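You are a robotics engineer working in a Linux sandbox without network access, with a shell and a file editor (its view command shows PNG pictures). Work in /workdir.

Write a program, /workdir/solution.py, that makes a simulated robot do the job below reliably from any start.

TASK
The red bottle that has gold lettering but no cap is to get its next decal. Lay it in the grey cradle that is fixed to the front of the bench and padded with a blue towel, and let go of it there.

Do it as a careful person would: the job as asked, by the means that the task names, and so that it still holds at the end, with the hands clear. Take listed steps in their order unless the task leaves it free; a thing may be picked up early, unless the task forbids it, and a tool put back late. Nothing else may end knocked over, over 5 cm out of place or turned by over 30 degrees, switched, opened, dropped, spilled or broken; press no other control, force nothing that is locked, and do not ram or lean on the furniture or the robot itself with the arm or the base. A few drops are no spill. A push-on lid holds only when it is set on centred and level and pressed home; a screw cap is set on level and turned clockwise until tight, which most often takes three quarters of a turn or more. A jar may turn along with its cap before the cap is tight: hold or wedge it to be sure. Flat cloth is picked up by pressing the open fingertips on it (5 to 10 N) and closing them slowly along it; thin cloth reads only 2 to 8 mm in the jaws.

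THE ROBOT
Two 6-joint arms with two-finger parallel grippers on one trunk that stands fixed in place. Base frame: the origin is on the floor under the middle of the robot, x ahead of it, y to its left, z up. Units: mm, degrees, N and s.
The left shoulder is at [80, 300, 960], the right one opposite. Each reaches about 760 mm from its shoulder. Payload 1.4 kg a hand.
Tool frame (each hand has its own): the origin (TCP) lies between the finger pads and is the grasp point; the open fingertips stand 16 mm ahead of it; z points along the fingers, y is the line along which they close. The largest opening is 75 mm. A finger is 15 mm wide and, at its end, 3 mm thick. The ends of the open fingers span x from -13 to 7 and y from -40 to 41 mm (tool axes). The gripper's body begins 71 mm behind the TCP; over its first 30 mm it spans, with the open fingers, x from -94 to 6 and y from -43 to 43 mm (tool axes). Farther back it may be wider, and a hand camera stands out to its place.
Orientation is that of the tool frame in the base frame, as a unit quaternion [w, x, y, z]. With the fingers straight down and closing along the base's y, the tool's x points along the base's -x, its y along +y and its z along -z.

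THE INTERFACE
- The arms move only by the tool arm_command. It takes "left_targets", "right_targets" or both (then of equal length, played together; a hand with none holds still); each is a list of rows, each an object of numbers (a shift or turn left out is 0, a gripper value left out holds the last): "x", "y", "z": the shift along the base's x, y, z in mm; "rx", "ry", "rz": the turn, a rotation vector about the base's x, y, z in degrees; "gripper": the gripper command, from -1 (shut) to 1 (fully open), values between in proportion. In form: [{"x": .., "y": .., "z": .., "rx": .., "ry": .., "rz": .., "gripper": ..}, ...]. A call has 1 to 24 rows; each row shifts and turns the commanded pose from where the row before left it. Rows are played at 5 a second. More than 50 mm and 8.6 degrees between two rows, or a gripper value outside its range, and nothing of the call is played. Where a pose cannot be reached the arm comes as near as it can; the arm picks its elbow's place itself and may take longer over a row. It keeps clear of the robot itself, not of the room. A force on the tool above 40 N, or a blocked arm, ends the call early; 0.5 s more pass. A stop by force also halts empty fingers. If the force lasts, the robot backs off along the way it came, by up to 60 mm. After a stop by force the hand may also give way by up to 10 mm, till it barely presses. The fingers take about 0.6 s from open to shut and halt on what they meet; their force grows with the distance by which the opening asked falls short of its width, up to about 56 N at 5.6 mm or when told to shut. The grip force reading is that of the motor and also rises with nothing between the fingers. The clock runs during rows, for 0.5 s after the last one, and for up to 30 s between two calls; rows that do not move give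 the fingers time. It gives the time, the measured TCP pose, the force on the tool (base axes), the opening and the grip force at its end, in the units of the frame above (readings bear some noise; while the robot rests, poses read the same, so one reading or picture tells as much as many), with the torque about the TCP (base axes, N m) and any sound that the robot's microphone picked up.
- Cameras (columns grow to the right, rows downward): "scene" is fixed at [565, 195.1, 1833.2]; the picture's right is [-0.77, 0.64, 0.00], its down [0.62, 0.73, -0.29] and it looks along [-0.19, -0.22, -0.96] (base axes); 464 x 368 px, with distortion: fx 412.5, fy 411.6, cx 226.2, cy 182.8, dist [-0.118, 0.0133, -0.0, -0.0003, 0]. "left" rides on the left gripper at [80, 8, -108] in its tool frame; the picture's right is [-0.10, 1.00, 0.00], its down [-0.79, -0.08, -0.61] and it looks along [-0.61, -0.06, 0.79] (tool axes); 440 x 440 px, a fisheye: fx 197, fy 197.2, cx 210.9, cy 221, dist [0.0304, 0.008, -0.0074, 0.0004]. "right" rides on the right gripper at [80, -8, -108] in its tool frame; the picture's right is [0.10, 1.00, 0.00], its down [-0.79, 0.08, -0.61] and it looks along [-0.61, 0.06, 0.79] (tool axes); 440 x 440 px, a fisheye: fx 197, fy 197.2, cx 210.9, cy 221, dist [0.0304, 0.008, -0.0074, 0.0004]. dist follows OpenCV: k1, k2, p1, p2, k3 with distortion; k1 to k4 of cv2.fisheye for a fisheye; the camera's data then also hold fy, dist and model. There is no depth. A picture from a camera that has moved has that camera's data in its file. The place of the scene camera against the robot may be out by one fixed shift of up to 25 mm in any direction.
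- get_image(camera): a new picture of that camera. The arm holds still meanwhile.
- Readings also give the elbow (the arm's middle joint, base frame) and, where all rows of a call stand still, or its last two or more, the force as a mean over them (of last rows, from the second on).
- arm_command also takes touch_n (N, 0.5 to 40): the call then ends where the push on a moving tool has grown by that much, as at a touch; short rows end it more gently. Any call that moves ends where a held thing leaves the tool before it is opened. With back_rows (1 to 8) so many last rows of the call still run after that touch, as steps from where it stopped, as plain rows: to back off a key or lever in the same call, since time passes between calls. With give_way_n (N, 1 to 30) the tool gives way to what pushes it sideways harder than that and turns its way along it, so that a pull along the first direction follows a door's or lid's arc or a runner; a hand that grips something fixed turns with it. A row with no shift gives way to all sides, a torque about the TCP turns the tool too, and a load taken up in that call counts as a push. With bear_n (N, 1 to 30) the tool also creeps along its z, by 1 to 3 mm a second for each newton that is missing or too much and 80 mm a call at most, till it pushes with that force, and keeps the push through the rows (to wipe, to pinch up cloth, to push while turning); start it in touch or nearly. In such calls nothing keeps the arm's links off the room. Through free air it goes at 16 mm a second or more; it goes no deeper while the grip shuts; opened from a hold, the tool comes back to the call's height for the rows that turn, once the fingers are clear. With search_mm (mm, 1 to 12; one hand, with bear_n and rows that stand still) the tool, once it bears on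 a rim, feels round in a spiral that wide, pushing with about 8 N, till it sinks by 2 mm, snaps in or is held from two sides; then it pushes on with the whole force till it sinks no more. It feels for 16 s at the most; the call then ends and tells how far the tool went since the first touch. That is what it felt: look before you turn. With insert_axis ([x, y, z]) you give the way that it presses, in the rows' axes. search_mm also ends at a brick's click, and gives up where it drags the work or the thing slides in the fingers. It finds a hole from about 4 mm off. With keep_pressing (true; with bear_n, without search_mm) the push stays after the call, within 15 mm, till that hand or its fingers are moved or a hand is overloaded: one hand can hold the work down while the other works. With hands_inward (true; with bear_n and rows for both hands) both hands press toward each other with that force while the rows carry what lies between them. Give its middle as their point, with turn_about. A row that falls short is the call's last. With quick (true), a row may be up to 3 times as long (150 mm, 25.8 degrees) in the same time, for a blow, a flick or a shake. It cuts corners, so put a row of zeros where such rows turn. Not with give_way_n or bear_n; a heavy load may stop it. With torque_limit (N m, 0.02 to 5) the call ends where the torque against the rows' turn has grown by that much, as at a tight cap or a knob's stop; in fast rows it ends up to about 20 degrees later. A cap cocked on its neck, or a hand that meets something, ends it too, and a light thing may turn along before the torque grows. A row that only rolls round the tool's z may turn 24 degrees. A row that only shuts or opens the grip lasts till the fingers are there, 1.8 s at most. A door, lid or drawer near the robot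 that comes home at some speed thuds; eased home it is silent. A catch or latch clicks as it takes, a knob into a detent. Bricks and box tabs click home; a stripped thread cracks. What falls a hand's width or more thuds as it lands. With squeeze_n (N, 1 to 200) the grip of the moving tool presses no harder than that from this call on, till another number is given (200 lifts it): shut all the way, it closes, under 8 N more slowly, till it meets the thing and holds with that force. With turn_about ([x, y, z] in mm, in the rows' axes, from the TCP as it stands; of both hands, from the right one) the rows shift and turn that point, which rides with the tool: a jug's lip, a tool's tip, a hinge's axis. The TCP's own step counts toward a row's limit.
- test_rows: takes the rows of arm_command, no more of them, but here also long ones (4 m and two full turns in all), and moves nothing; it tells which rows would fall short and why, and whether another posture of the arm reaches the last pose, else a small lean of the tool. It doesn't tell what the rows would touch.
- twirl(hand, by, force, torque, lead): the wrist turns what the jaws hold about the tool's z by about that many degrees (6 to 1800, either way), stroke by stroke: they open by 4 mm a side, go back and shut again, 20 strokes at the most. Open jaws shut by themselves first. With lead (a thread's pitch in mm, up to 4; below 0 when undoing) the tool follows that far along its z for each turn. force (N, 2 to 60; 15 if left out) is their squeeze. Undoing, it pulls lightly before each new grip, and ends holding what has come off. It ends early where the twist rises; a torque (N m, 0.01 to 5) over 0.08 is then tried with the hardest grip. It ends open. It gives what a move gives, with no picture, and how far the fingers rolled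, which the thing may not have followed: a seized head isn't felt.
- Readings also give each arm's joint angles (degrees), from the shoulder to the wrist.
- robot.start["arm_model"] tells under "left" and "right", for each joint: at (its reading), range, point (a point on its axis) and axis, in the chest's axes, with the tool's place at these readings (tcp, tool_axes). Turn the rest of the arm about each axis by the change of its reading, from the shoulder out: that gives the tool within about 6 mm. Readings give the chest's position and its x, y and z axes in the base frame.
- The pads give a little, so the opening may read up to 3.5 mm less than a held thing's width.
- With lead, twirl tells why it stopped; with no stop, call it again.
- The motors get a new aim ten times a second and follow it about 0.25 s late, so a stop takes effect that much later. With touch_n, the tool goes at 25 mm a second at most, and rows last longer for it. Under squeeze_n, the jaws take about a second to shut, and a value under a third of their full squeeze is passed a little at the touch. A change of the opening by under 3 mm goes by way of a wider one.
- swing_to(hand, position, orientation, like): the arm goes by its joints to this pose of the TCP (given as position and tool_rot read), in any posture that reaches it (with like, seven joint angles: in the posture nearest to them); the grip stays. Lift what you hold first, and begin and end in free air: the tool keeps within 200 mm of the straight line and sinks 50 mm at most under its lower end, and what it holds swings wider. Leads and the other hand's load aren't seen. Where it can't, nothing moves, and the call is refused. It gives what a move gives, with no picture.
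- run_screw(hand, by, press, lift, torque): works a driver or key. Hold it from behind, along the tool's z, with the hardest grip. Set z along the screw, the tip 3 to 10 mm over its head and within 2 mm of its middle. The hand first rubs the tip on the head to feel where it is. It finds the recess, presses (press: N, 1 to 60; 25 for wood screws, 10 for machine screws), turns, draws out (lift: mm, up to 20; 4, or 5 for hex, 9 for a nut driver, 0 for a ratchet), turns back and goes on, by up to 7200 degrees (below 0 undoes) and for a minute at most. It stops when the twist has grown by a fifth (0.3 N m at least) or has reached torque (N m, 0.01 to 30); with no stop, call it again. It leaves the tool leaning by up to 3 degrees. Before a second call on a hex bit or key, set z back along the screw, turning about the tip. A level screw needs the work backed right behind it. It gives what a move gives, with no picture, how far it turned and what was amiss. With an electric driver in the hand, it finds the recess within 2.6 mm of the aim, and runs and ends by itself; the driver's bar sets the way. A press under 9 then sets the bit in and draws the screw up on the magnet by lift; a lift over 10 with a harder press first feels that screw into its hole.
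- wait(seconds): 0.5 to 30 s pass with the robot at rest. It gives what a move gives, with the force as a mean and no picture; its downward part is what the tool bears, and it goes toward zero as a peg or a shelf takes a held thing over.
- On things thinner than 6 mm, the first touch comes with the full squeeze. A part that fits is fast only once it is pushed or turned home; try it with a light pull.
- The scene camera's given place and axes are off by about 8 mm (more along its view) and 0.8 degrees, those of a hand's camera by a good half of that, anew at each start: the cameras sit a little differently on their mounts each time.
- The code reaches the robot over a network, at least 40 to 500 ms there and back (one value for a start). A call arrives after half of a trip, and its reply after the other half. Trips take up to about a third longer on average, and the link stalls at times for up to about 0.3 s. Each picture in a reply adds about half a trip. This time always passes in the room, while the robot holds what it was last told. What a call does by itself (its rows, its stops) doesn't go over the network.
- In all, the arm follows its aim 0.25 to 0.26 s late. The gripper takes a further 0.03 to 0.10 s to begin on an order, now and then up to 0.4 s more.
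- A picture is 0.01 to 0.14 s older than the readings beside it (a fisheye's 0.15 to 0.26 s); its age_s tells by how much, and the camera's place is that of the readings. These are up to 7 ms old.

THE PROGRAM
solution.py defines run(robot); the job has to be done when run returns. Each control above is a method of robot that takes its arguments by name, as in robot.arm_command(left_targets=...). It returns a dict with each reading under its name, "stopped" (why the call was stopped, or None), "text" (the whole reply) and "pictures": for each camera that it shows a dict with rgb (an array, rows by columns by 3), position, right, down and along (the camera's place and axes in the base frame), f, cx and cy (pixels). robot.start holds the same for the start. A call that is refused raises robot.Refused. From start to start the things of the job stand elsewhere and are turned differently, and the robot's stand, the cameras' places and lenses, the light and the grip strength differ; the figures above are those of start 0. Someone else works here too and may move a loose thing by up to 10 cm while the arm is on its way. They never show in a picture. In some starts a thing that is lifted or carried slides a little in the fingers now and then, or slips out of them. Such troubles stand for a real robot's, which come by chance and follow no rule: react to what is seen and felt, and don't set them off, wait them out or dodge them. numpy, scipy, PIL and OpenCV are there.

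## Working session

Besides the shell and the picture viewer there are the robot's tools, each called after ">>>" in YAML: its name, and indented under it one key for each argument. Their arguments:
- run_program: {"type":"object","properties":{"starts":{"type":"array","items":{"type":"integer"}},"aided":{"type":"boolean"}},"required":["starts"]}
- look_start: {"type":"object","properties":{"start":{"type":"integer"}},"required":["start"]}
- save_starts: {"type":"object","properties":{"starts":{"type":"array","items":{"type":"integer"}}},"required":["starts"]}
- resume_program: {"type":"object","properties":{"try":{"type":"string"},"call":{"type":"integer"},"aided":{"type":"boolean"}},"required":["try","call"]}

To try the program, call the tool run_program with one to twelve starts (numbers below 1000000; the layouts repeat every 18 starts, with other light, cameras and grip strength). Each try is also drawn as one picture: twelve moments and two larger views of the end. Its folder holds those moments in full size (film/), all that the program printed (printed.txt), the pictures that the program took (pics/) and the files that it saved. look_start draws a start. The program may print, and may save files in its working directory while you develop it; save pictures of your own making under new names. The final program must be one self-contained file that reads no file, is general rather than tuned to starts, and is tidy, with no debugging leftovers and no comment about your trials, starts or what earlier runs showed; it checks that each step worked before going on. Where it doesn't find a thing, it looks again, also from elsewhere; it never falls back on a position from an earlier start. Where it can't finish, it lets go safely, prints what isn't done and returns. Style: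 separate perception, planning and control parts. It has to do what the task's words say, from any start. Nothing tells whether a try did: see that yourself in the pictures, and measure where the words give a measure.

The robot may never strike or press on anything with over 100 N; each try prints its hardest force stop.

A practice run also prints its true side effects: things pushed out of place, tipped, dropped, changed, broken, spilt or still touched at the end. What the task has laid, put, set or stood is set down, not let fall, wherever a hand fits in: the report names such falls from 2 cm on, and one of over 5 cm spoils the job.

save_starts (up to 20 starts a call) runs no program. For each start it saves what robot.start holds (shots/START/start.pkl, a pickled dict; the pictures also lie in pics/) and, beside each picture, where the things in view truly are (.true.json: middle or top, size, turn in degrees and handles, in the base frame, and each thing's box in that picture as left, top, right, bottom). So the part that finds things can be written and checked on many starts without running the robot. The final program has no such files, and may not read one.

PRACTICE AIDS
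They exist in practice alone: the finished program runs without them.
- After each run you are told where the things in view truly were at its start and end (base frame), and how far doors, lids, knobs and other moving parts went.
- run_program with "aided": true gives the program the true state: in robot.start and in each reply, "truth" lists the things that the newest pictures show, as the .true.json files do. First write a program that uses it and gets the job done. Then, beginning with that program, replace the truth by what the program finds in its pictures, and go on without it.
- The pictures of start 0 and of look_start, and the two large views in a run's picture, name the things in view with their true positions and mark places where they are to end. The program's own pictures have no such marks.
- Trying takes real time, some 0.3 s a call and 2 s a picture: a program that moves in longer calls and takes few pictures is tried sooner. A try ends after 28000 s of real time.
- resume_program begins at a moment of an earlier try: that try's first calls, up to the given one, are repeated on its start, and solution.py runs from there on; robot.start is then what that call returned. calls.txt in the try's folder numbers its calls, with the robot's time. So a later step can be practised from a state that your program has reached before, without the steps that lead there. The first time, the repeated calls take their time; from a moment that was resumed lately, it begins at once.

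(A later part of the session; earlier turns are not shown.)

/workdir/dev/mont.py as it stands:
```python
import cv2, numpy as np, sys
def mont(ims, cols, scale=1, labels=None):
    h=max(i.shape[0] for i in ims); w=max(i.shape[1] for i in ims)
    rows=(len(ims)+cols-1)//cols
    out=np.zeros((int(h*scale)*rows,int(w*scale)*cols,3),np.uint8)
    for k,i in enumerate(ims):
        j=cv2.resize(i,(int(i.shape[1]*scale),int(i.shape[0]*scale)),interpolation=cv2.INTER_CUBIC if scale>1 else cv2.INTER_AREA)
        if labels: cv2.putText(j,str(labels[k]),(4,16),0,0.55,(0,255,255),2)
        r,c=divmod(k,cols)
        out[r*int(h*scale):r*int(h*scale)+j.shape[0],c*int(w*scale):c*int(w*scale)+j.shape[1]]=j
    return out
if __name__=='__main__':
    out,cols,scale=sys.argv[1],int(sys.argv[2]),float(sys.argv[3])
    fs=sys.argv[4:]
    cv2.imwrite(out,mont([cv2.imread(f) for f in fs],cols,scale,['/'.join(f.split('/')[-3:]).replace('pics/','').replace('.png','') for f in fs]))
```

View /workdir/dev/m1.png

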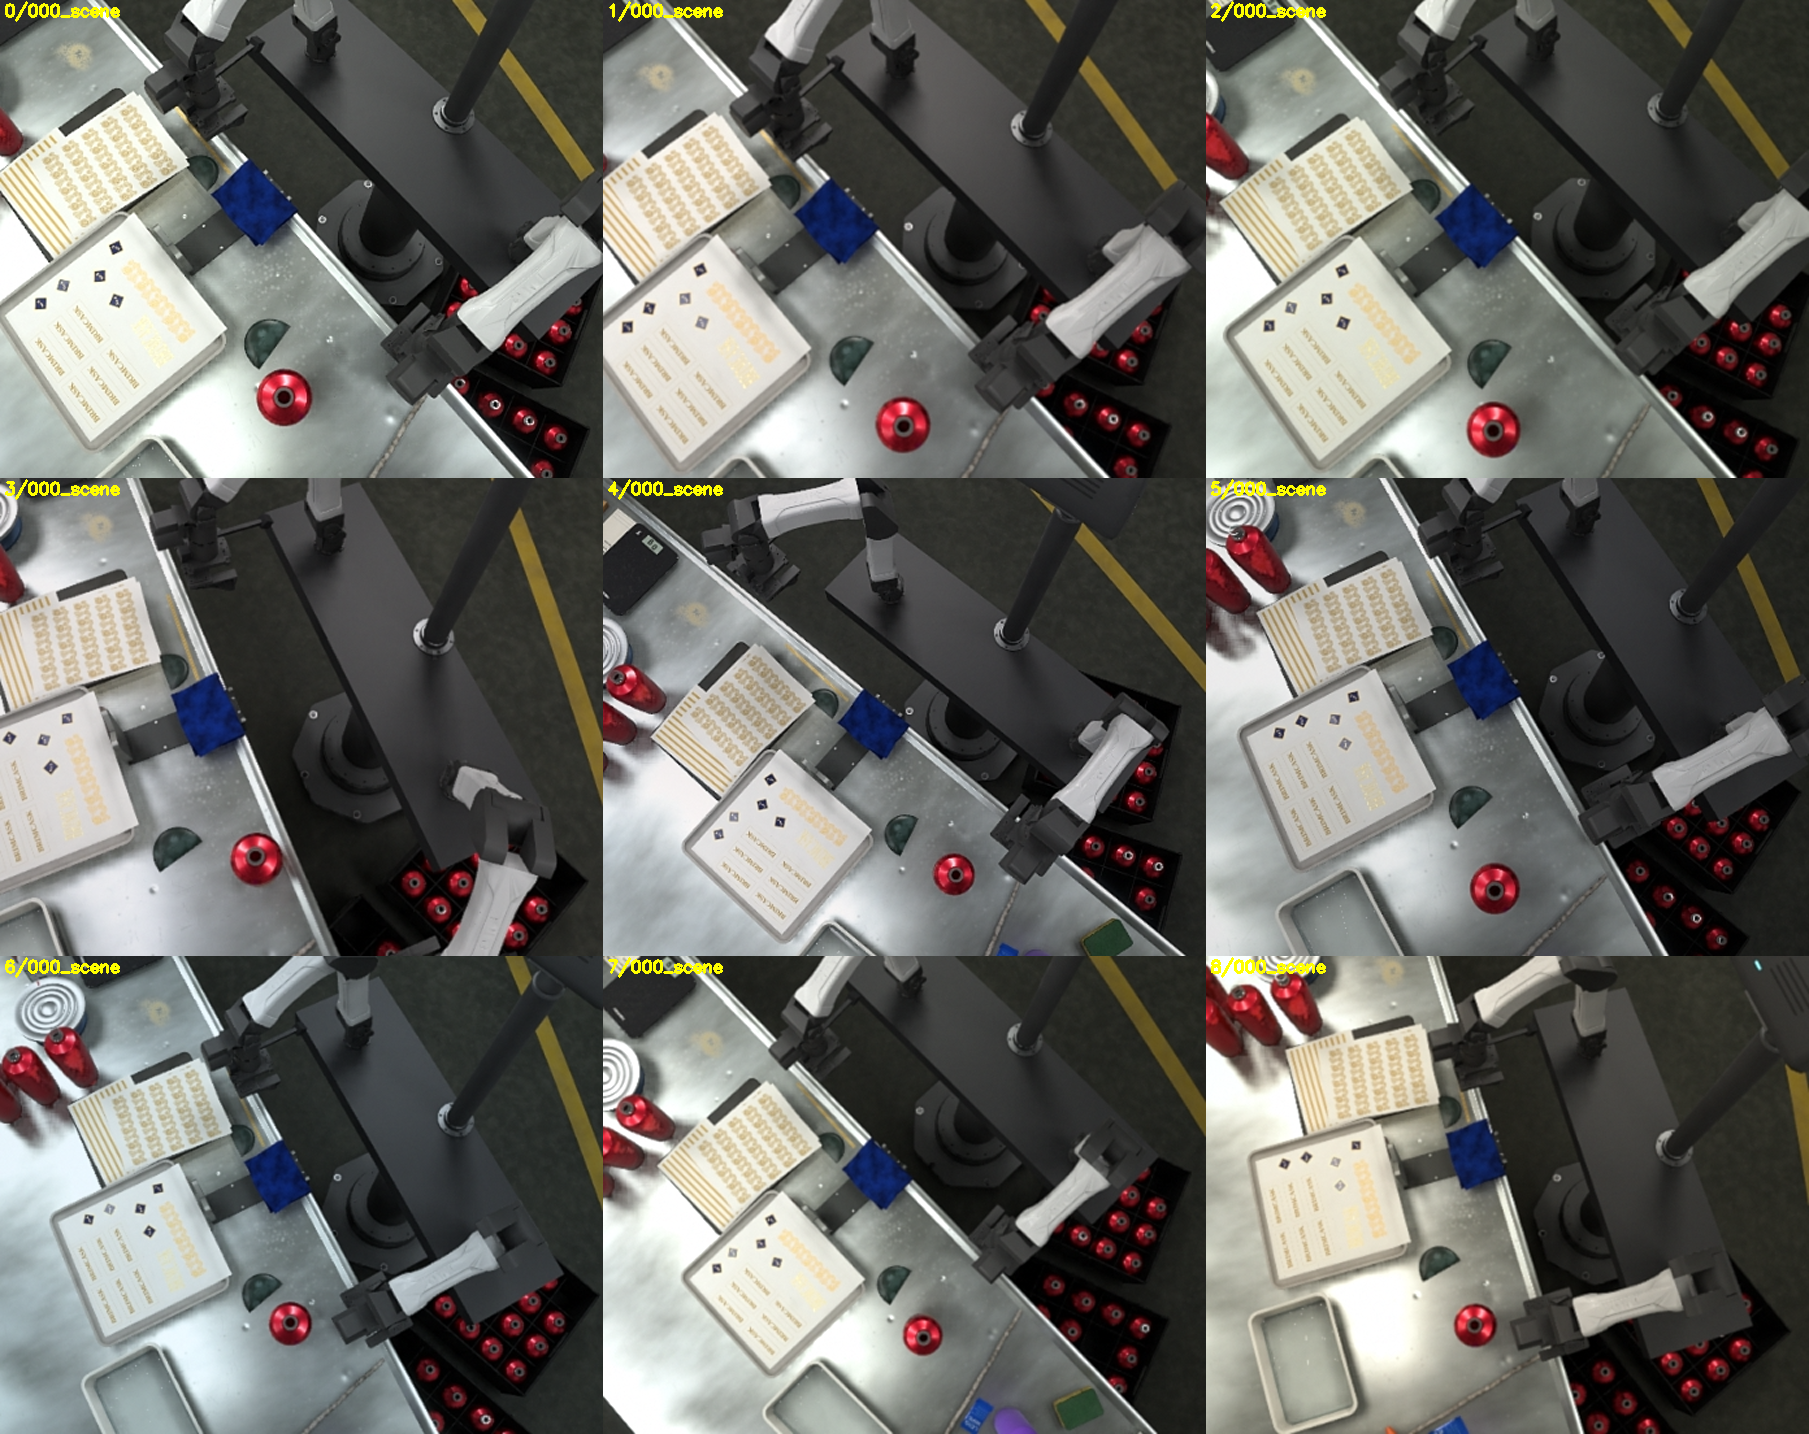

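View /workdir/dev/m2.png

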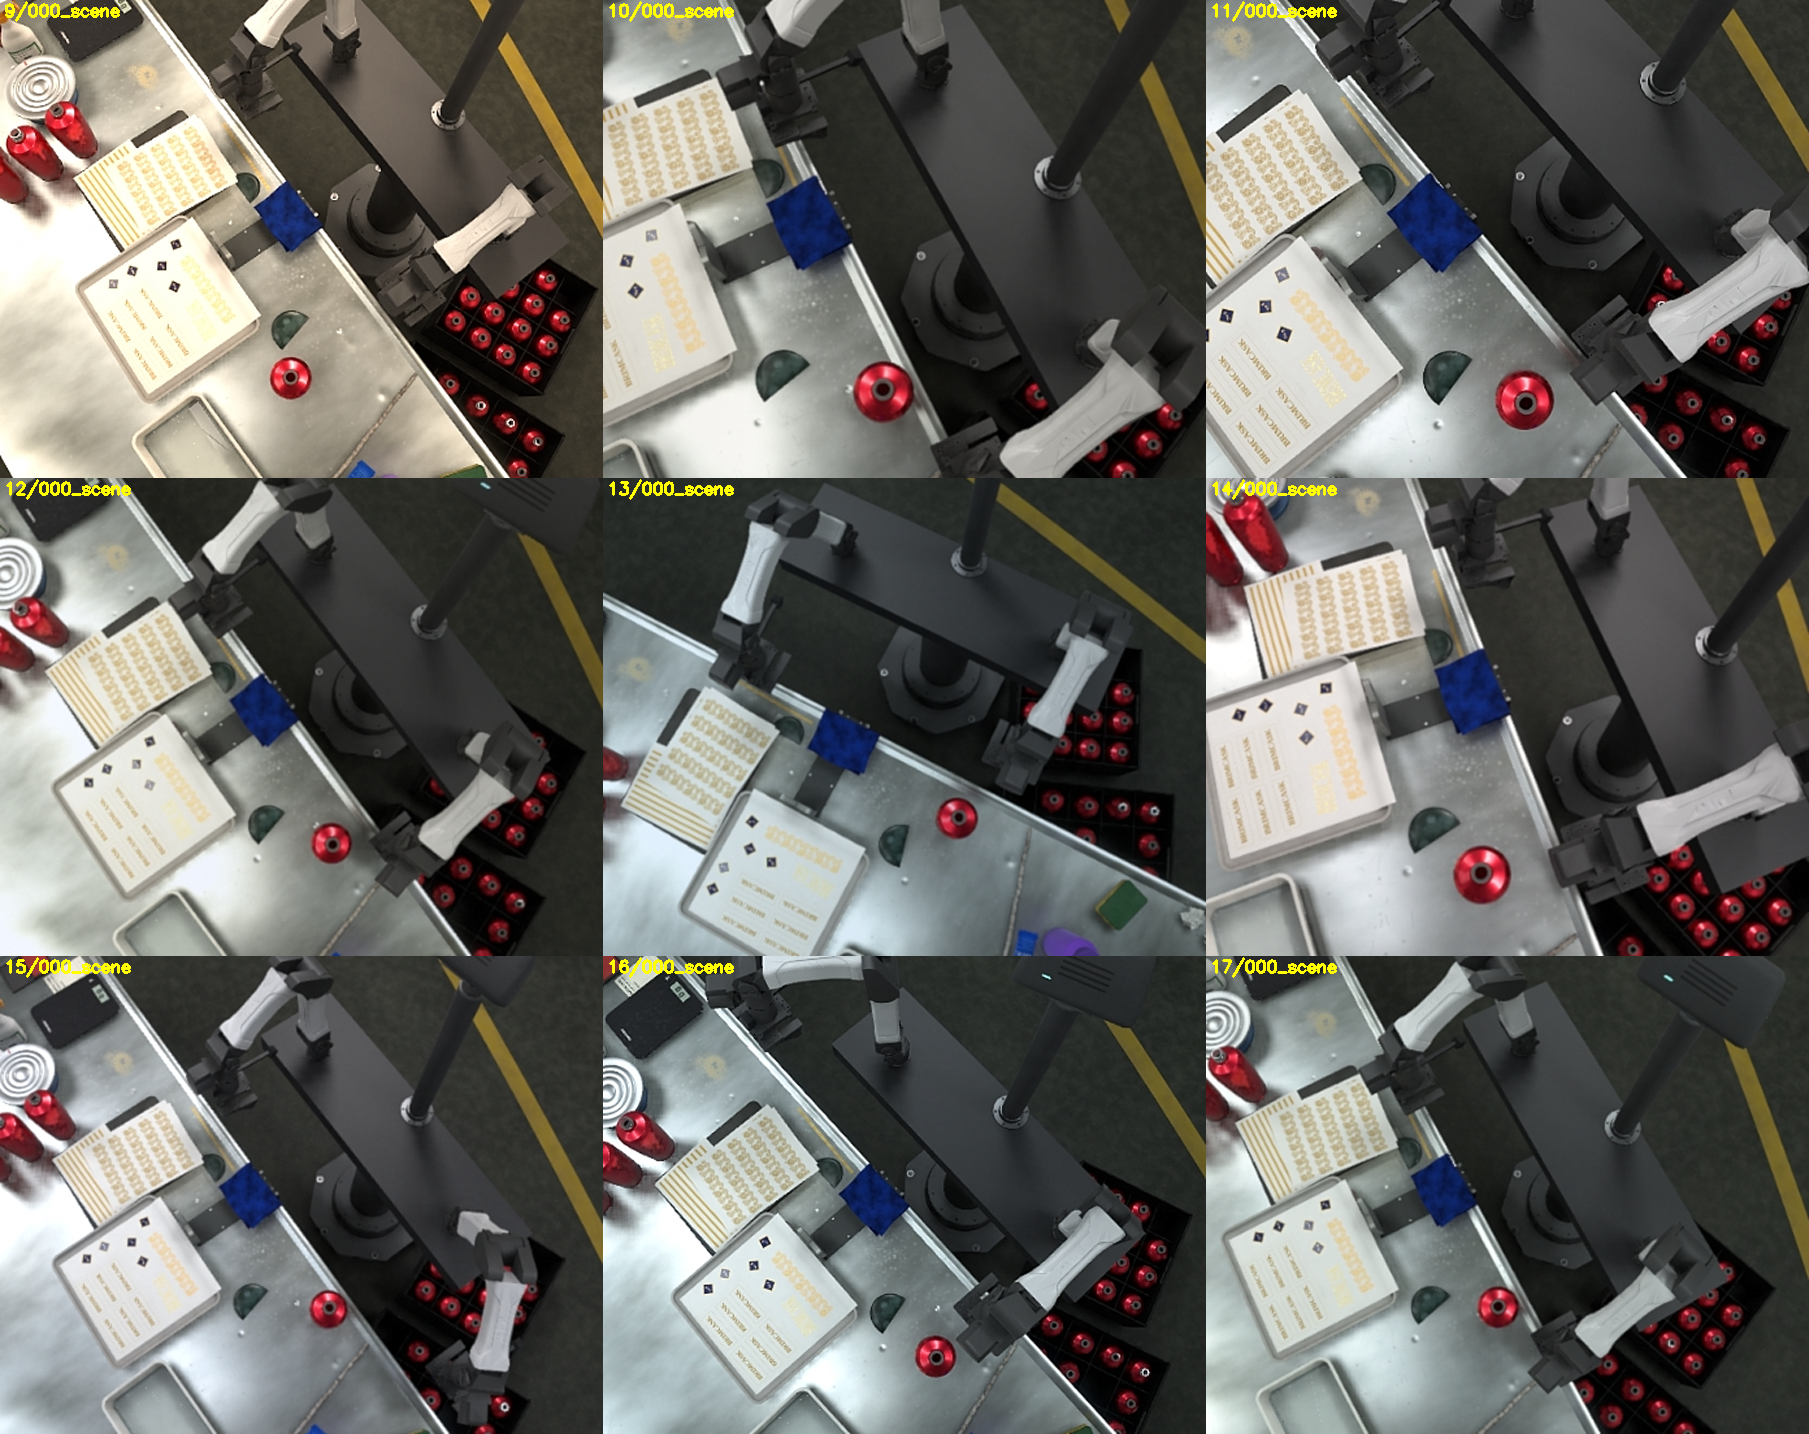

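```bash
cd /workdir; python3 - <<'E'
import cv2,sys
sys.path.insert(0,'dev')
from mont import mont
ims=[]
for s,(x,y) in ((0,(170,170)),(10,(130,190)),(14,(165,175)),(3,(125,190)),(11,(140,195)),(2,(175,190))):
    i=cv2.imread(f'shots/{s}/pics/000_scene.png')
    ims.append(i[y-65:y+65,x-75:x+75])
cv2.imwrite('dev/m1.png',mont(ims,3,4))
E
python3 dev/mont.py dev/m2.png 3 1.4 $(for i in 4 16 10 12 3 17; do echo shots/$i/pics/000_left.png; done)
```

```text
(no output)
```

View /workdir/dev/m1.png

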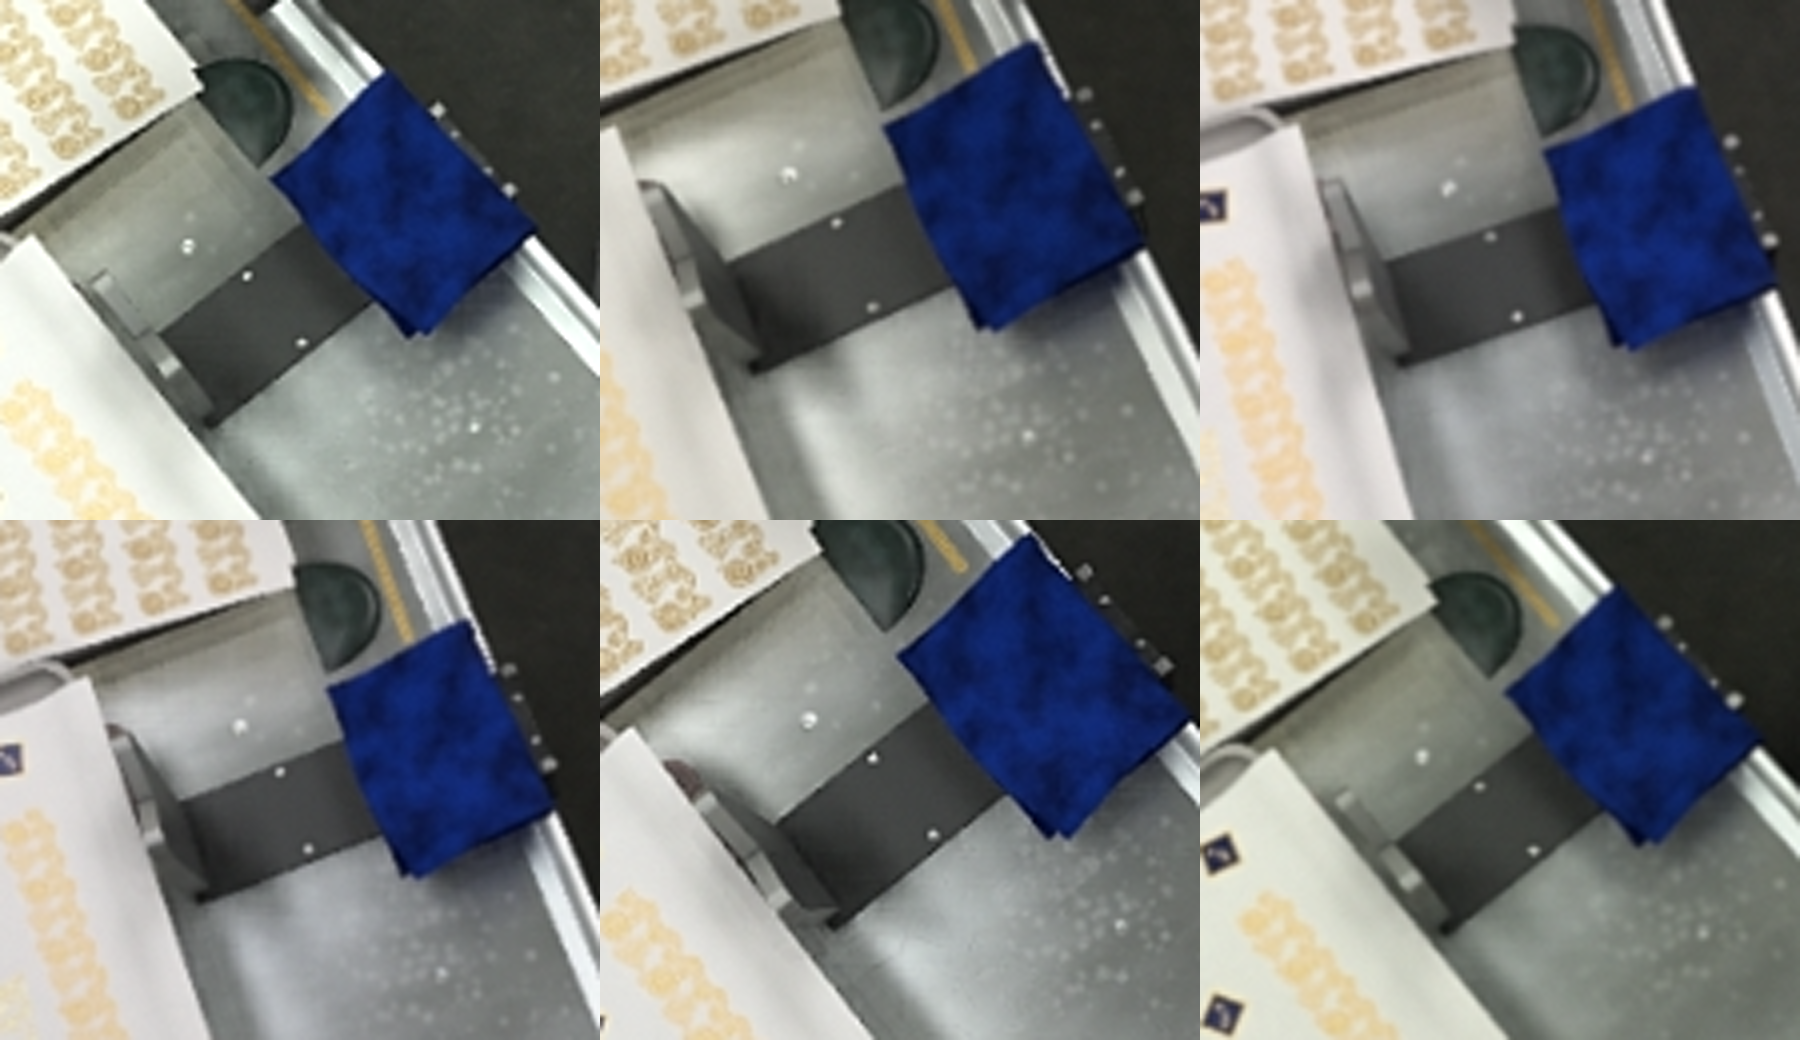

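View /workdir/dev/m2.png

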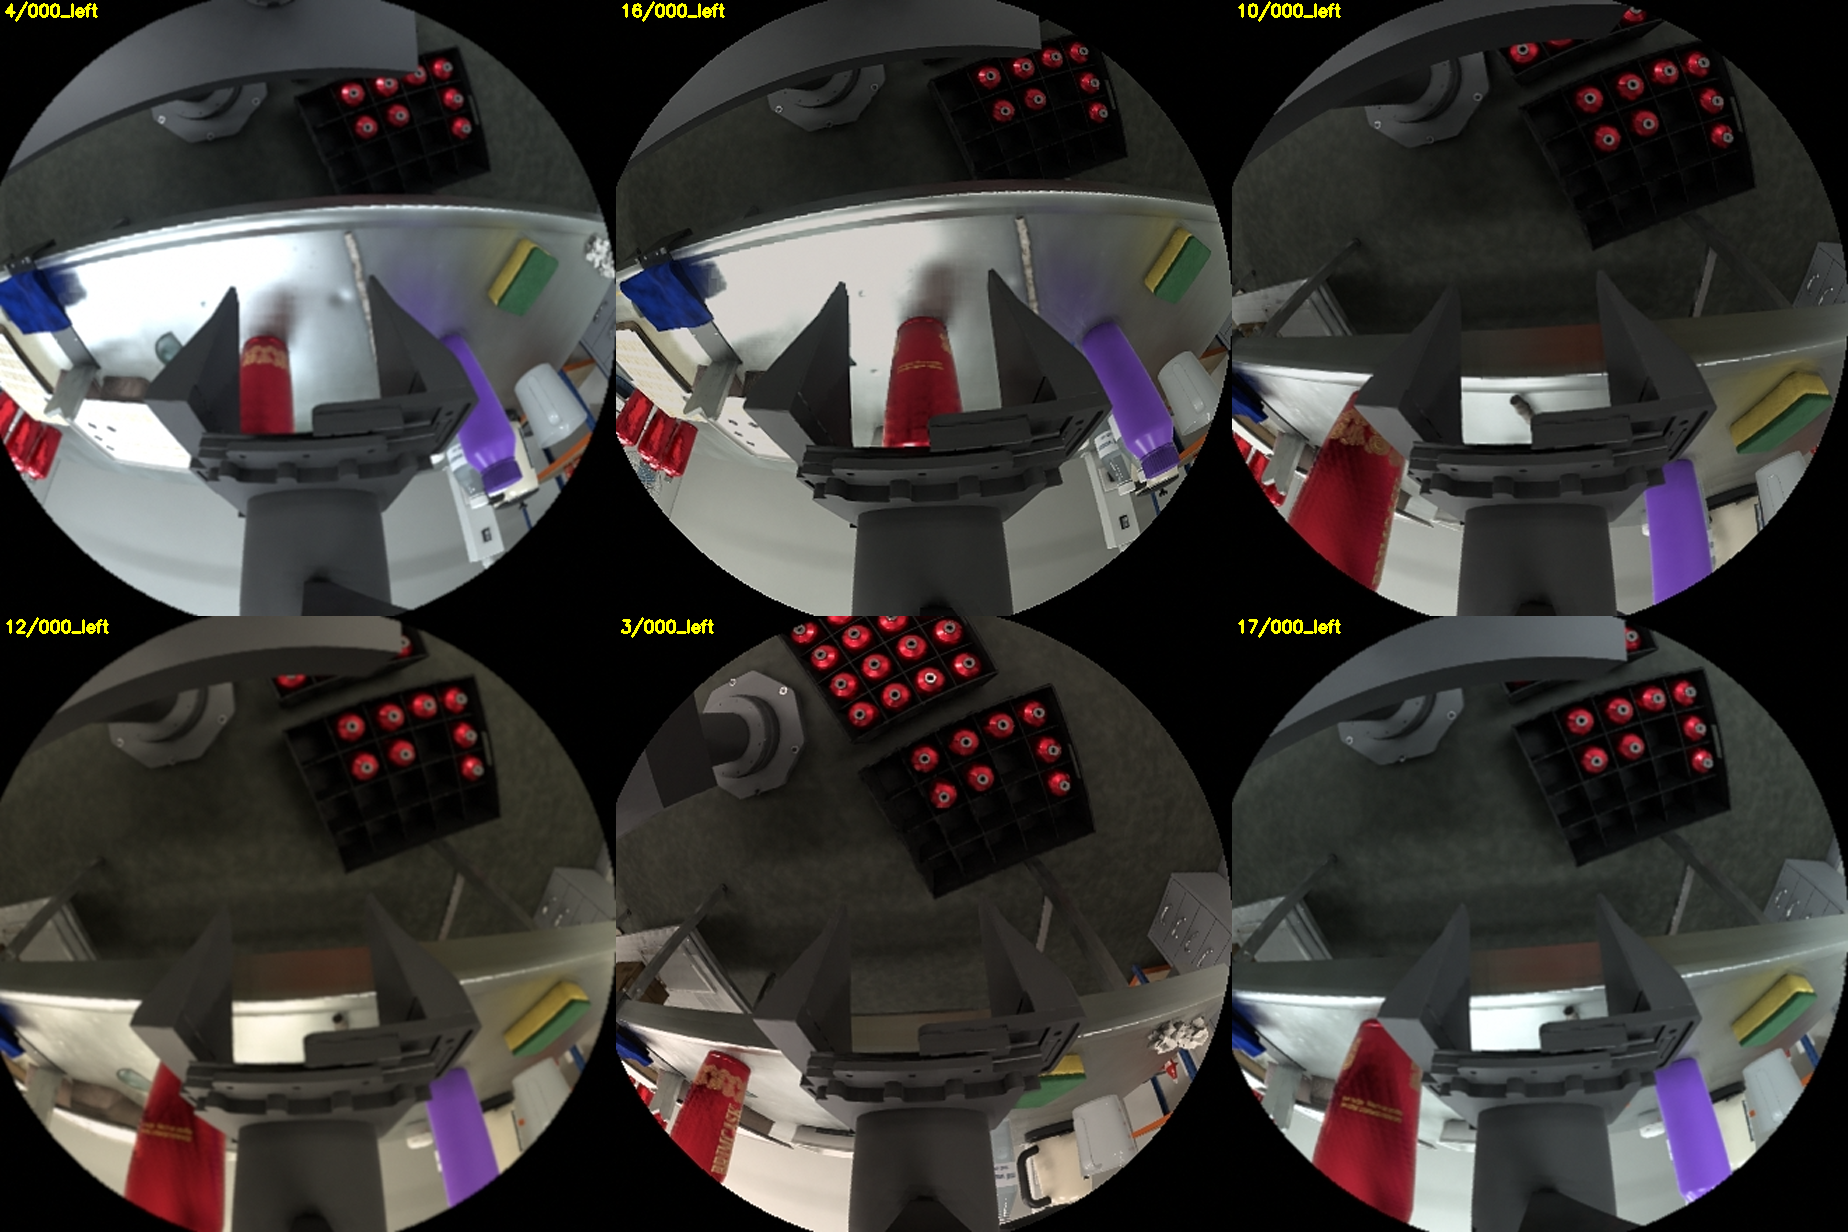

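```bash
cd /workdir; cat > dev/lib0.py <<'E'
import numpy as np, cv2, pickle
from scipy.spatial.transform import Rotation as Rot
from scipy.optimize import least_squares

def rotv(v): return Rot.from_rotvec(np.radians(np.asarray(v,float))).as_matrix()
def vecr(R): return np.degrees(Rot.from_matrix(R).as_rotvec())
def q2m(q): return Rot.from_quat([q[1],q[2],q[3],q[0]]).as_matrix()
def m2q(R):
    q=Rot.from_matrix(R).as_quat(); return [q[3],q[0],q[1],q[2]]
DOWN=np.diag([-1.,1,-1])
def tool(yaw,pitch,roll=0):
    "pitch: degrees below level"
    return rotv([0,0,yaw])@rotv([0,pitch-90,0])@DOWN@rotv([0,0,roll])
class Kin:
    def __init__(s,start,hand):
        m=start['arm_model'][hand]; c=np.array(start['chest position'])
        k=[i for i,r in enumerate(m['range']) if r[1]>r[0]]
        s.k=k; s.at=np.array(m['at'])[k]; s.rng=np.array(m['range'])[k]
        s.pt=np.array(m['point'])[k]+c; s.ax=np.array(m['axis'])[k]
        s.tcp=np.array(m['tcp'])+c; s.R=np.array(m['tool_axes']).T
    def fk(s,q,pts=False):
        R=np.eye(3); t=np.zeros(3); P=[]
        for p,a,d in zip(s.pt,s.ax,q-s.at):
            P.append(R@p+t)
            r=rotv(a*d); t=t+R@(p-r@p); R=R@r
        if pts: return np.array(P)
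        return R@s.tcp+t,R@s.R
    def ik(s,p,R,q0=None):
        def f(q):
            a,b=s.fk(q); return np.r_[a-p,5*vecr(b@R.T)]
        q0=s.at if q0 is None else q0
        r=least_squares(f,np.clip(q0,s.rng[:,0]+.1,s.rng[:,1]-.1),bounds=(s.rng[:,0],s.rng[:,1]))
        return r.x,np.linalg.norm(r.fun)
class Cam:
    def __init__(s,d):
        s.d=d; s.p=np.array(d['position'],float); s.R=np.array([d['right'],d['down'],d['along']],float)
        s.K=np.array([[d['f'],0,d['cx']],[0,d.get('fy',d['f']),d['cy']],[0,0,1]],float); s.D=np.array(d['dist'],float); s.fish=d['model']=='fisheye'; s.rgb=d.get('rgb')
    def proj(s,P):
        c=(np.atleast_2d(P)-s.p)@s.R.T
        if s.fish:
            r=np.hypot(c[:,0],c[:,1])+1e-9; t=np.arctan2(r,c[:,2]); k=s.D
            g=t*(1+k[0]*t**2+k[1]*t**4+k[2]*t**6+k[3]*t**8)/r
            xy=c[:,:2]*g[:,None]
        else:
            xy=c[:,:2]/c[:,2:]; r2=(xy**2).sum(1,keepdims=True); xy=xy*(1+s.D[0]*r2+s.D[1]*r2**2)
        return xy*[s.K[0,0],s.K[1,1]]+s.K[:2,2]
    def ray(s,uv):
        uv=np.atleast_2d(np.array(uv,float))
        if s.fish:
            xy=(uv-s.K[:2,2])/[s.K[0,0],s.K[1,1]]; r=np.hypot(*xy.T)+1e-9
            T=np.linspace(0,1.6,400);k=s.D; t=np.interp(r,T*(1+k[0]*T**2+k[1]*T**4+k[2]*T**6+k[3]*T**8),T)
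            c=np.c_[xy*(np.sin(t)/r)[:,None],np.cos(t)]
        else:
            xy=cv2.undistortPoints(uv[:,None],s.K,s.D)[:,0]; c=np.c_[xy,np.ones(len(xy))]; c/=np.linalg.norm(c,axis=1)[:,None]
        return c@s.R
    def atz(s,uv,z):
        d=s.ray(uv); return s.p+d*((z-s.p[2])/d[:,2])[:,None]
class Arm:
    def __init__(s,robot,hand):
        s.r=robot; s.h=hand; s.last=robot.start; s.kin=Kin(robot.start,hand) if 'arm_model' in robot.start else None
        s.cp,s.cR=s.pose(); s.log=[]
    def pose(s): return np.array(s.last[s.h+'_position']),q2m(s.last[s.h+'_tool_rot'])
    def show(s,tag=''):
        p,R=s.pose(); L=s.last;h=s.h
        print(tag,'t',L['clock'],'p',p,'err',(p-s.cp).round(1),vecr(R@s.cR.T).round(1),'F',L[h+'_wrist_force'],'M',L[h+'_moment'],'w',L[h+'_gripper_width'],L[h+'_gripper_force'],'q',L[h+'_joint angles'],L['stopped'])
    def move(s,p,R=None,step=30,rstep=6,grip=None,tag='',**kw):
        R=s.cR if R is None else R; d=np.array(p)-s.cp; w=vecr(R@s.cR.T)
        n=int(max(1,np.ceil(np.linalg.norm(d)/step),np.ceil(np.linalg.norm(w)/rstep)))
        row=dict(zip(('x','y','z','rx','ry','rz'),map(float,np.r_[d,w]/n)))
        if grip is not None: row['gripper']=grip
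        while n:
            k=min(n,24); n-=k
            s.last=s.r.arm_command(**{s.h+'_targets':[row]*k},**kw)
            if s.last['stopped']: print(s.last['text']); break
        s.cp,s.cR=np.array(p,float),R; s.show(tag)
        if s.last['stopped']: s.cp,s.cR=s.pose()
        return s.last
    def pic(s,cam=None,tag=''):
        cam=cam or s.h
        r=s.r.get_image(camera=cam); s.log.append((tag,cam,r)); pickle.dump(s.log,open(f'log_{s.h}.pkl','wb')); return r
def truth(r,name):
    for t in r.get('truth',[]):
        if t['name']==name: return t
E
cat > dev/e1.py <<'E'
def run(robot):
    print(type(robot.start['truth']), str(robot.start['truth'])[:300])
    a=Arm(robot,'left')
    r=a.move([300,300,1050],tool(0,90)); print(r['text'], list(r['pictures']))
    a.move([430,205,1090],tool(0,10),tag='side'); a.pic()
    a.move([480,205,1090],tool(0,30),tag='side'); a.pic()
    a.move([480,205,1000],tool(0,45),tag='side'); a.pic()
    a.move([500,205,1100],tool(0,45),tag='side'); r=a.pic(); print(r['text'])
    a.move([440,150,1130],tool(0,80))
    a.move([440,-106,1100],tool(0,90)); a.pic()
    a.move([440,-106,1000],tool(0,90)); a.pic()
    a.move([520,-106,1020],tool(0,90)); a.pic()
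    a.move([590,-106,1050],tool(0,90)); a.pic()
    a.move([500,-106,1030],tool(0,60)); a.pic()
    a.move([480,-30,1020],tool(-80,70)); a.pic()
    a.move([480,0,960],tool(-80,60)); a.pic(); a.pic('scene')
    a.move([480,0,1060],tool(-60,80))
    a.move([350,-106,1000],tool(0,80)); a.pic()
E
cat dev/lib0.py dev/e1.py > solution.py
python3 - <<'E'
import sys; sys.path.insert(0,'dev')
from lib0 import *
st=pickle.load(open('shots/0/start.pkl','rb')); k=Kin(st,'left')
print(k.R,q2m(st['left_tool_rot']))
for p,o in [([300,300,1050],(0,90)),([430,205,1090],(0,10)),([480,205,1090],(0,30)),([480,205,1000],(0,45)),([500,205,1100],(0,45)),([440,150,1130],(0,80)),([440,-106,1100],(0,90)),([440,-106,1000],(0,90)),([520,-106,1020],(0,90)),([590,-106,1050],(0,90)),([500,-106,1030],(0,60)),([480,-30,1020],(-80,70)),([480,0,960],(-80,60)),([350,-106,1000],(0,80))]:
    q,e=k.ik(p,tool(*o)); print(p,o,q.round(0),round(e,1))
E
```

```text
[[-0.9999  0.0096  0.0119]
 [ 0.0095  0.9999 -0.008 ]
 [-0.012  -0.0079 -0.9999]] [[-0.99987801  0.01004723  0.01195908]
 [ 0.00995123  0.99991801 -0.00805938]
 [-0.01203907 -0.00793939 -0.99989601]]
[300, 300, 1050] (0, 90) [ 0.  3. 88. 88. 90.  0.] 12.3
[430, 205, 1090] (0, 10) [ 24. -25. 134.  -8. 114.   4.] 0.0
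[480, 205, 1090] (0, 30) [ 18.  -5. 102.  23. 105.   9.] 0.0
[480, 205, 1000] (0, 45) [ 16.   5. 103.  28. 101.  11.] 0.0
[500, 205, 1100] (0, 45) [ 15.  12.  72.  52. 101.  11.] 0.0
[440, 150, 1130] (0, 80) [21. 25. 48. 88. 93. 20.] 67.7
[440, -106, 1100] (0, 90) [43. 47. 26. 88. 89. 46.] 139.8
[440, -106, 1000] (0, 90) [44. 58. 22. 88. 89. 45.] 94.5
[520, -106, 1020] (0, 90) [39. 62. 14. 87. 89. 41.] 142.4
[590, -106, 1050] (0, 90) [35. 61. 14. 81. 89. 38.] 191.7
[500, -106, 1030] (0, 60) [ 46.  59.  14.  76. 111.  39.] 65.0
[480, -30, 1020] (-80, 70) [ 37.  56.  15.  88.  77. -40.] 42.6
[480, 0, 960] (-80, 60) [ 32.  47.  45.  68.  68. -44.] 0.0
[350, -106, 1000] (0, 80) [53. 51. 30. 88. 98. 52.] 38.1
```

```bash
cd /workdir; cat > dev/e1.py <<'E'
def run(robot):
    print(type(robot.start['truth']), str(robot.start['truth'])[:300])
    a=Arm(robot,'left')
    r=a.move([300,300,1020],tool(0,85)); print(r['text'], list(r['pictures']))
    a.move([430,225,1090],tool(-10,10),tag='side'); a.pic()
    a.move([510,215,1100],tool(-10,0),tag='side'); a.pic()
    a.move([480,215,1040],tool(-10,15),tag='side'); a.pic()
    a.move([540,210,1130],tool(-10,40),tag='side'); r=a.pic(); print(r['text'])
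    a.move([420,100,1130],tool(-30,40))
    a.move([440,-60,1060],tool(-40,45)); a.pic()
    a.move([520,-106,1040],tool(-30,40)); a.pic()
    a.move([480,-60,1020],tool(-80,45)); a.pic()
    a.move([480,-20,990],tool(-85,25)); a.pic(); a.pic('scene')
    a.move([400,100,1100],tool(-40,45))
    b=Arm(robot,'right')
    b.move([300,-300,1030],tool(0,80))
    b.move([440,-130,1060],tool(10,50)); b.pic()
    b.move([480,-106,1020],tool(0,30)); b.pic()
    b.move([380,-106,1010],tool(0,30)); b.pic()
    b.move([560,-106,1060],tool(10,45)); b.pic()
E
cat dev/lib0.py dev/e1.py > solution.py
python3 - <<'E'
import sys; sys.path.insert(0,'dev')
from lib0 import *
import re
st=pickle.load(open('shots/0/start.pkl','rb'))
for h,p,o in re.findall(r'([ab])\.move\((\[.*?\]),tool(\(.*?\))',open('dev/e1.py').read()):
    k=Kin(st,'left' if h=='a' else 'right');p=eval(p);o=eval(o)
    q,e=k.ik(p,tool(*o)); print(p,o,q.round(0),round(e,1))
E
```

```text
[300, 300, 1020] (0, 85) [ 0. -1. 96. 80. 90.  0.] 0.0
[430, 225, 1090] (-10, 10) [ 13. -28. 136.  -8.  92.   0.] 0.0
[510, 215, 1100] (-10, 0) [ 11.  -9. 131. -31.  91.  -0.] 0.0
[480, 215, 1040] (-10, 15) [ 12. -12. 132. -16.  92.   1.] 0.0
[540, 210, 1130] (-10, 40) [11. 19. 60. 52. 91.  1.] 0.0
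[420, 100, 1130] (-30, 40) [29.  0. 81. 48. 89. -1.] 0.0
[440, -60, 1060] (-40, 45) [44. 27. 61. 47. 93.  3.] 0.0
[520, -106, 1040] (-30, 40) [ 44.  59.  14.  58. 100.   9.] 0.1
[480, -60, 1020] (-80, 45) [ 34.  46.  38.  61.  60. -36.] 0.0
[480, -20, 990] (-85, 25) [ 25.  29.  84.  20.  38. -36.] 0.0
[400, 100, 1100] (-40, 45) [28. -0. 86. 50. 81. -9.] 0.0
[300, -300, 1030] (0, 80) [-0. -6. 97. 78. 90. -0.] 0.0
[440, -130, 1060] (10, 50) [ 27.   7.  85.  49. 101.  13.] 0.0
[480, -106, 1020] (0, 30) [ 33.   6. 107.  12. 118.  18.] 0.0
[380, -106, 1010] (0, 30) [ 44. -11. 124.  16. 127.  26.] 0.0
[560, -106, 1060] (10, 45) [23. 32. 54. 50. 99. 10.] 0.0
```

>>> run_program:
  starts: [0]
  aided: true

```text
start 0: the program ran to its end; ended at 42 s after 29 calls; force stops 0; side effects: none; picture: runs/002_start0/film.png
truly, at the start (base frame, mm): decorated bottle middle [582.0, 205.0, 982.0], turned -18.0 degrees; bottle cradle top [475.0, -106.0, 912.0], turned -90.0 degrees; gold stripe decal middle [391.0, -292.0, 880.0], its own corners [[391.0, -187.0, 880.0], [384.0, -398.0, 880.0], [391.0, -398.0, 880.0], [398.0, -187.0, 880.0]], 100% lying open; small rubber squeegee middle [427.0, -227.0, 883.0], turned -180.0 degrees; blue towel middle [405.0, -97.0, 914.0], its own corners [[453.0, -33.0, 905.0], [455.0, -162.0, 914.0], [452.0, -154.0, 923.0], [445.0, -25.0, 911.0]], 51% lying open; band decal sheet middle [566.0, -339.0, 923.0], its own corners [[449.0, -233.0, 922.0], [433.0, -422.0, 923.0], [682.0, -444.0, 923.0], [698.0, -255.0, 923.0]], 100% lying open; band decal sheet middle [566.0, -346.0, 922.0], its own corners [[444.0, -248.0, 922.0], [439.0, -438.0, 923.0], [688.0, -444.0, 923.0], [693.0, -254.0, 923.0]], 100% lying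 open; beige tub middle [578.0, -383.0, 899.0], turned -90.0 degrees; black tray middle [608.0, -356.0, 917.0], turned -90.0 degrees; large rubber squeegee middle [549.0, 99.0, 883.0], turned -76.0 degrees; bottle swab middle [556.0, 399.0, 886.0], turned 15.0 degrees; sponge middle [440.0, 600.0, 896.0]; wipe sachet middle [619.0, 456.0, 882.0]; drinking flask middle [575.0, 515.0, 989.0], turned -90.0 degrees; seal decal middle [648.0, -184.0, 936.0], its own corners [[625.0, -178.0, 937.0], [642.0, -207.0, 936.0], [671.0, -190.0, 937.0], [654.0, -161.0, 936.0]], 100% lying open; stripe decal sheet middle [675.0, -358.0, 922.0], its own corners [[589.0, -250.0, 922.0], [601.0, -475.0, 922.0], [761.0, -466.0, 922.0], [749.0, -242.0, 922.0]], 100% lying open
truly, at the end (base frame, mm): decorated bottle middle [582.0, 205.0, 982.0], turned -18.0 degrees; bottle cradle top [475.0, -106.0, 912.0], turned -90.0 degrees; band decal middle [647.0, -60.0, 936.0], its own corners [[627.0, 28.0, 937.0], [631.0, -148.0, 937.0], [667.0, -147.0, 937.0], [663.0, 28.0, 937.0]], 100% lying open; seal decal middle [648.0, -184.0, 936.0], its own corners [[625.0, -178.0, 937.0], [642.0, -207.0, 936.0], [671.0, -190.0, 937.0], [654.0, -161.0, 936.0]], 100% lying open; seal decal middle [702.0, -105.0, 936.0], its own corners [[690.0, -84.0, 937.0], [681.0, -117.0, 937.0], [714.0, -126.0, 936.0], [723.0, -93.0, 936.0]], 100% lying open; seal decal middle [700.0, -160.0, 936.0], its own corners [[680.0, -146.0, 936.0], [686.0, -180.0, 936.0], [720.0, -174.0, 937.0], [714.0, -140.0, 936.0]], 100% lying open; name decal middle [695.0, -10.0, 936.0], its own corners [[676.0, -54.0, 936.0], [708.0, -56.0, 937.0], [714.0, 34.0, 936.0], [682.0, 36.0, 936.0]], 100% lying open; pink tub middle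 [690.0, -177.0, 906.0], turned -101.0 degrees; blue towel middle [405.0, -97.0, 914.0], its own corners [[453.0, -33.0, 905.0], [455.0, -162.0, 914.0], [452.0, -154.0, 923.0], [445.0, -25.0, 911.0]], 51% lying open; white tray liner middle [728.0, -78.0, 937.0], its own corners [[584.0, 57.0, 945.0], [584.0, -213.0, 946.0], [873.0, -213.0, 936.0], [873.0, 57.0, 936.0]], 100% lying open; decal tray middle [741.0, -78.0, 938.0], turned -90.0 degrees; grey tub middle [726.0, -34.0, 906.0], turned -90.0 degrees; large rubber squeegee middle [549.0, 99.0, 883.0], turned -76.0 degrees; small rubber squeegee middle [427.0, -227.0, 883.0], turned -180.0 degrees; seal decal middle [760.0, -189.0, 936.0], its own corners [[745.0, -170.0, 937.0], [741.0, -204.0, 936.0], [775.0, -208.0, 937.0], [779.0, -174.0, 937.0]], 100% lying open; band decal sheet middle [566.0, -339.0, 923.0], its own corners [[449.0, -233.0, 922.0], [433.0, -422.0, 923.0], [682.0, -444.0, 923.0], [698.0, -255.0, 923.0]], 100% lying open
, -0.01] w 74.7 0.0 q [12.3, -28.0, 0.0, 135.1, -7.3, 92.4, 0.7] None
side t 7.5 p [ 507.8  214.1 1099.2] err [-2.2 -0.9 -0.8] [ 0.   0.2 -0.1] F [-5.3, 1.2, -1.4] M [-0.04, 0.0, -0.06] w 74.7 0.0 q [11.3, -9.8, 0.0, 131.0, -30.8, 91.3, 0.1] None
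side t 9.7 p [ 481.9  215.5 1039.5] err [ 1.9  0.5 -0.5] [0.1 0.1 0.1] F [1.7, -0.7, -3.5] M [-0.04, -0.08, 0.08] w 74.7 0.2 q [12.1, -11.2, 0.0, 132.1, -15.7, 92.2, 0.4] None
side t 12.3 p [ 538.3  208.7 1133.8] err [-1.7 -1.3  3.8] [ 0.2 -0.4 -0. ] F [-8.3, 2.1, -7.0] M [-0.02, -0.06, -0.01] w 74.7 0.0 q [11.1, 18.3, 0.0, 59.5, 51.7, 91.0, 0.5] None
taken
 t 15.0 p [ 420.4  101.2 1126.7] err [ 0.4  1.2 -3.3] [0.4 0.7 0.3] F [3.9, -1.5, 4.1] M [0.03, 0.06, -0.02] w 74.7 0.1 q [28.6, 0.9, 0.0, 81.2, 48.8, 89.2, -0.7] None
 t 17.1 p [ 438.9  -56.8 1063. ] err [-1.1  3.2  3. ] [-0.6 -0.4 -0.3] F [-6.8, 6.8, -5.3] M [-0.1, -0.07, -0.06] w 74.7 0.0 q [43.8, 25.9, 0.0, 63.0, 45.4, 92.5, 2.6] None
 t 19.6 p [ 520.2 -107.  1047. ] err [ 0.2 -1.   7. ] [-0.7 -0.9 -0.3] F [-3.7, 3.4, -0.3] M [-0.04, -0.06, -0.11] w 74.7 0.0 q [43.7, 56.0, 0.0, 18.0, 55.6, 100.3, 8.6] None
 t 22.9 p [ 478.6  -60.9 1024. ] err [-1.4 -0.9  4. ] [-0.  -0.5  0.3] F [-11.3, 6.6, -5.8] M [0.0, -0.1, 0.08] w 74.7 0.1 q [34.4, 45.5, 0.0, 38.0, 61.1, 60.0, -35.7] None
 t 25.2 p [481.3 -21.7 982.2] err [ 1.3 -1.7 -7.8] [0.7 0.8 0.1] F [8.0, -3.8, 0.0] M [0.09, -0.03, 0.1] w 74.7 0.1 q [25.0, 30.1, 0.0, 83.4, 20.8, 38.5, -36.5] None
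 t 29.2 p [ 401.8   98.4 1093.1] err [ 1.8 -1.6 -6.9] [ 0.3  0.5 -0.2] F [1.1, 0.8, -3.2] M [-0.06, -0.06, -0.07] w 74.7 0.2 q [27.9, 0.1, 0.0, 87.1, 49.0, 81.3, -8.8] None
 t 31.2 p [ 299.6 -301.6 1025.7] err [-0.4 -1.6 -4.3] [-0.2  0.7 -0. ] F [-0.6, -0.3, -1.8] M [-0.03, -0.05, 0.05] w 75.0 0.1 q [-0.3, -5.2, 0.0, 98.2, 77.6, 90.1, -0.2] None
 t 33.7 p [ 437.3 -134.  1059.7] err [-2.7 -4.  -0.3] [-0.1  0.5  0.2] F [-0.5, -1.1, -0.6] M [-0.04, 0.12, 0.06] w 75.0 0.0 q [26.5, 6.5, 0.0, 85.4, 49.7, 100.3, 12.8] None
 t 36.1 p [ 480.1 -108.  1024.6] err [ 0.1 -2.   4.6] [-0.   0.1  0.3] F [1.5, 0.5, 3.4] M [-0.04, 0.09, 0.08] w 75.0 0.0 q [32.7, 5.1, 0.0, 106.7, 12.6, 117.6, 17.6] None
 t 38.4 p [ 383.3 -105.1 1011.4] err [3.3 0.9 1.4] [ 0.2 -0.   0.3] F [5.1, 3.4, 1.3] M [-0.02, 0.0, 0.13] w 75.0 0.0 q [43.9, -10.4, 0.0, 123.4, 15.5, 126.6, 25.7] None
 t 41.3 p [ 557.9 -106.  1064.2] err [-2.1  0.   4.2] [ 0.3 -0.2 -0.2] F [-7.6, -3.7, -5.3] M [0.06, -0.14, -0.11] w 75.0 0.1 q [23.4, 31.5, 0.0, 53.7, 50.2, 99.4, 9.8] None
```

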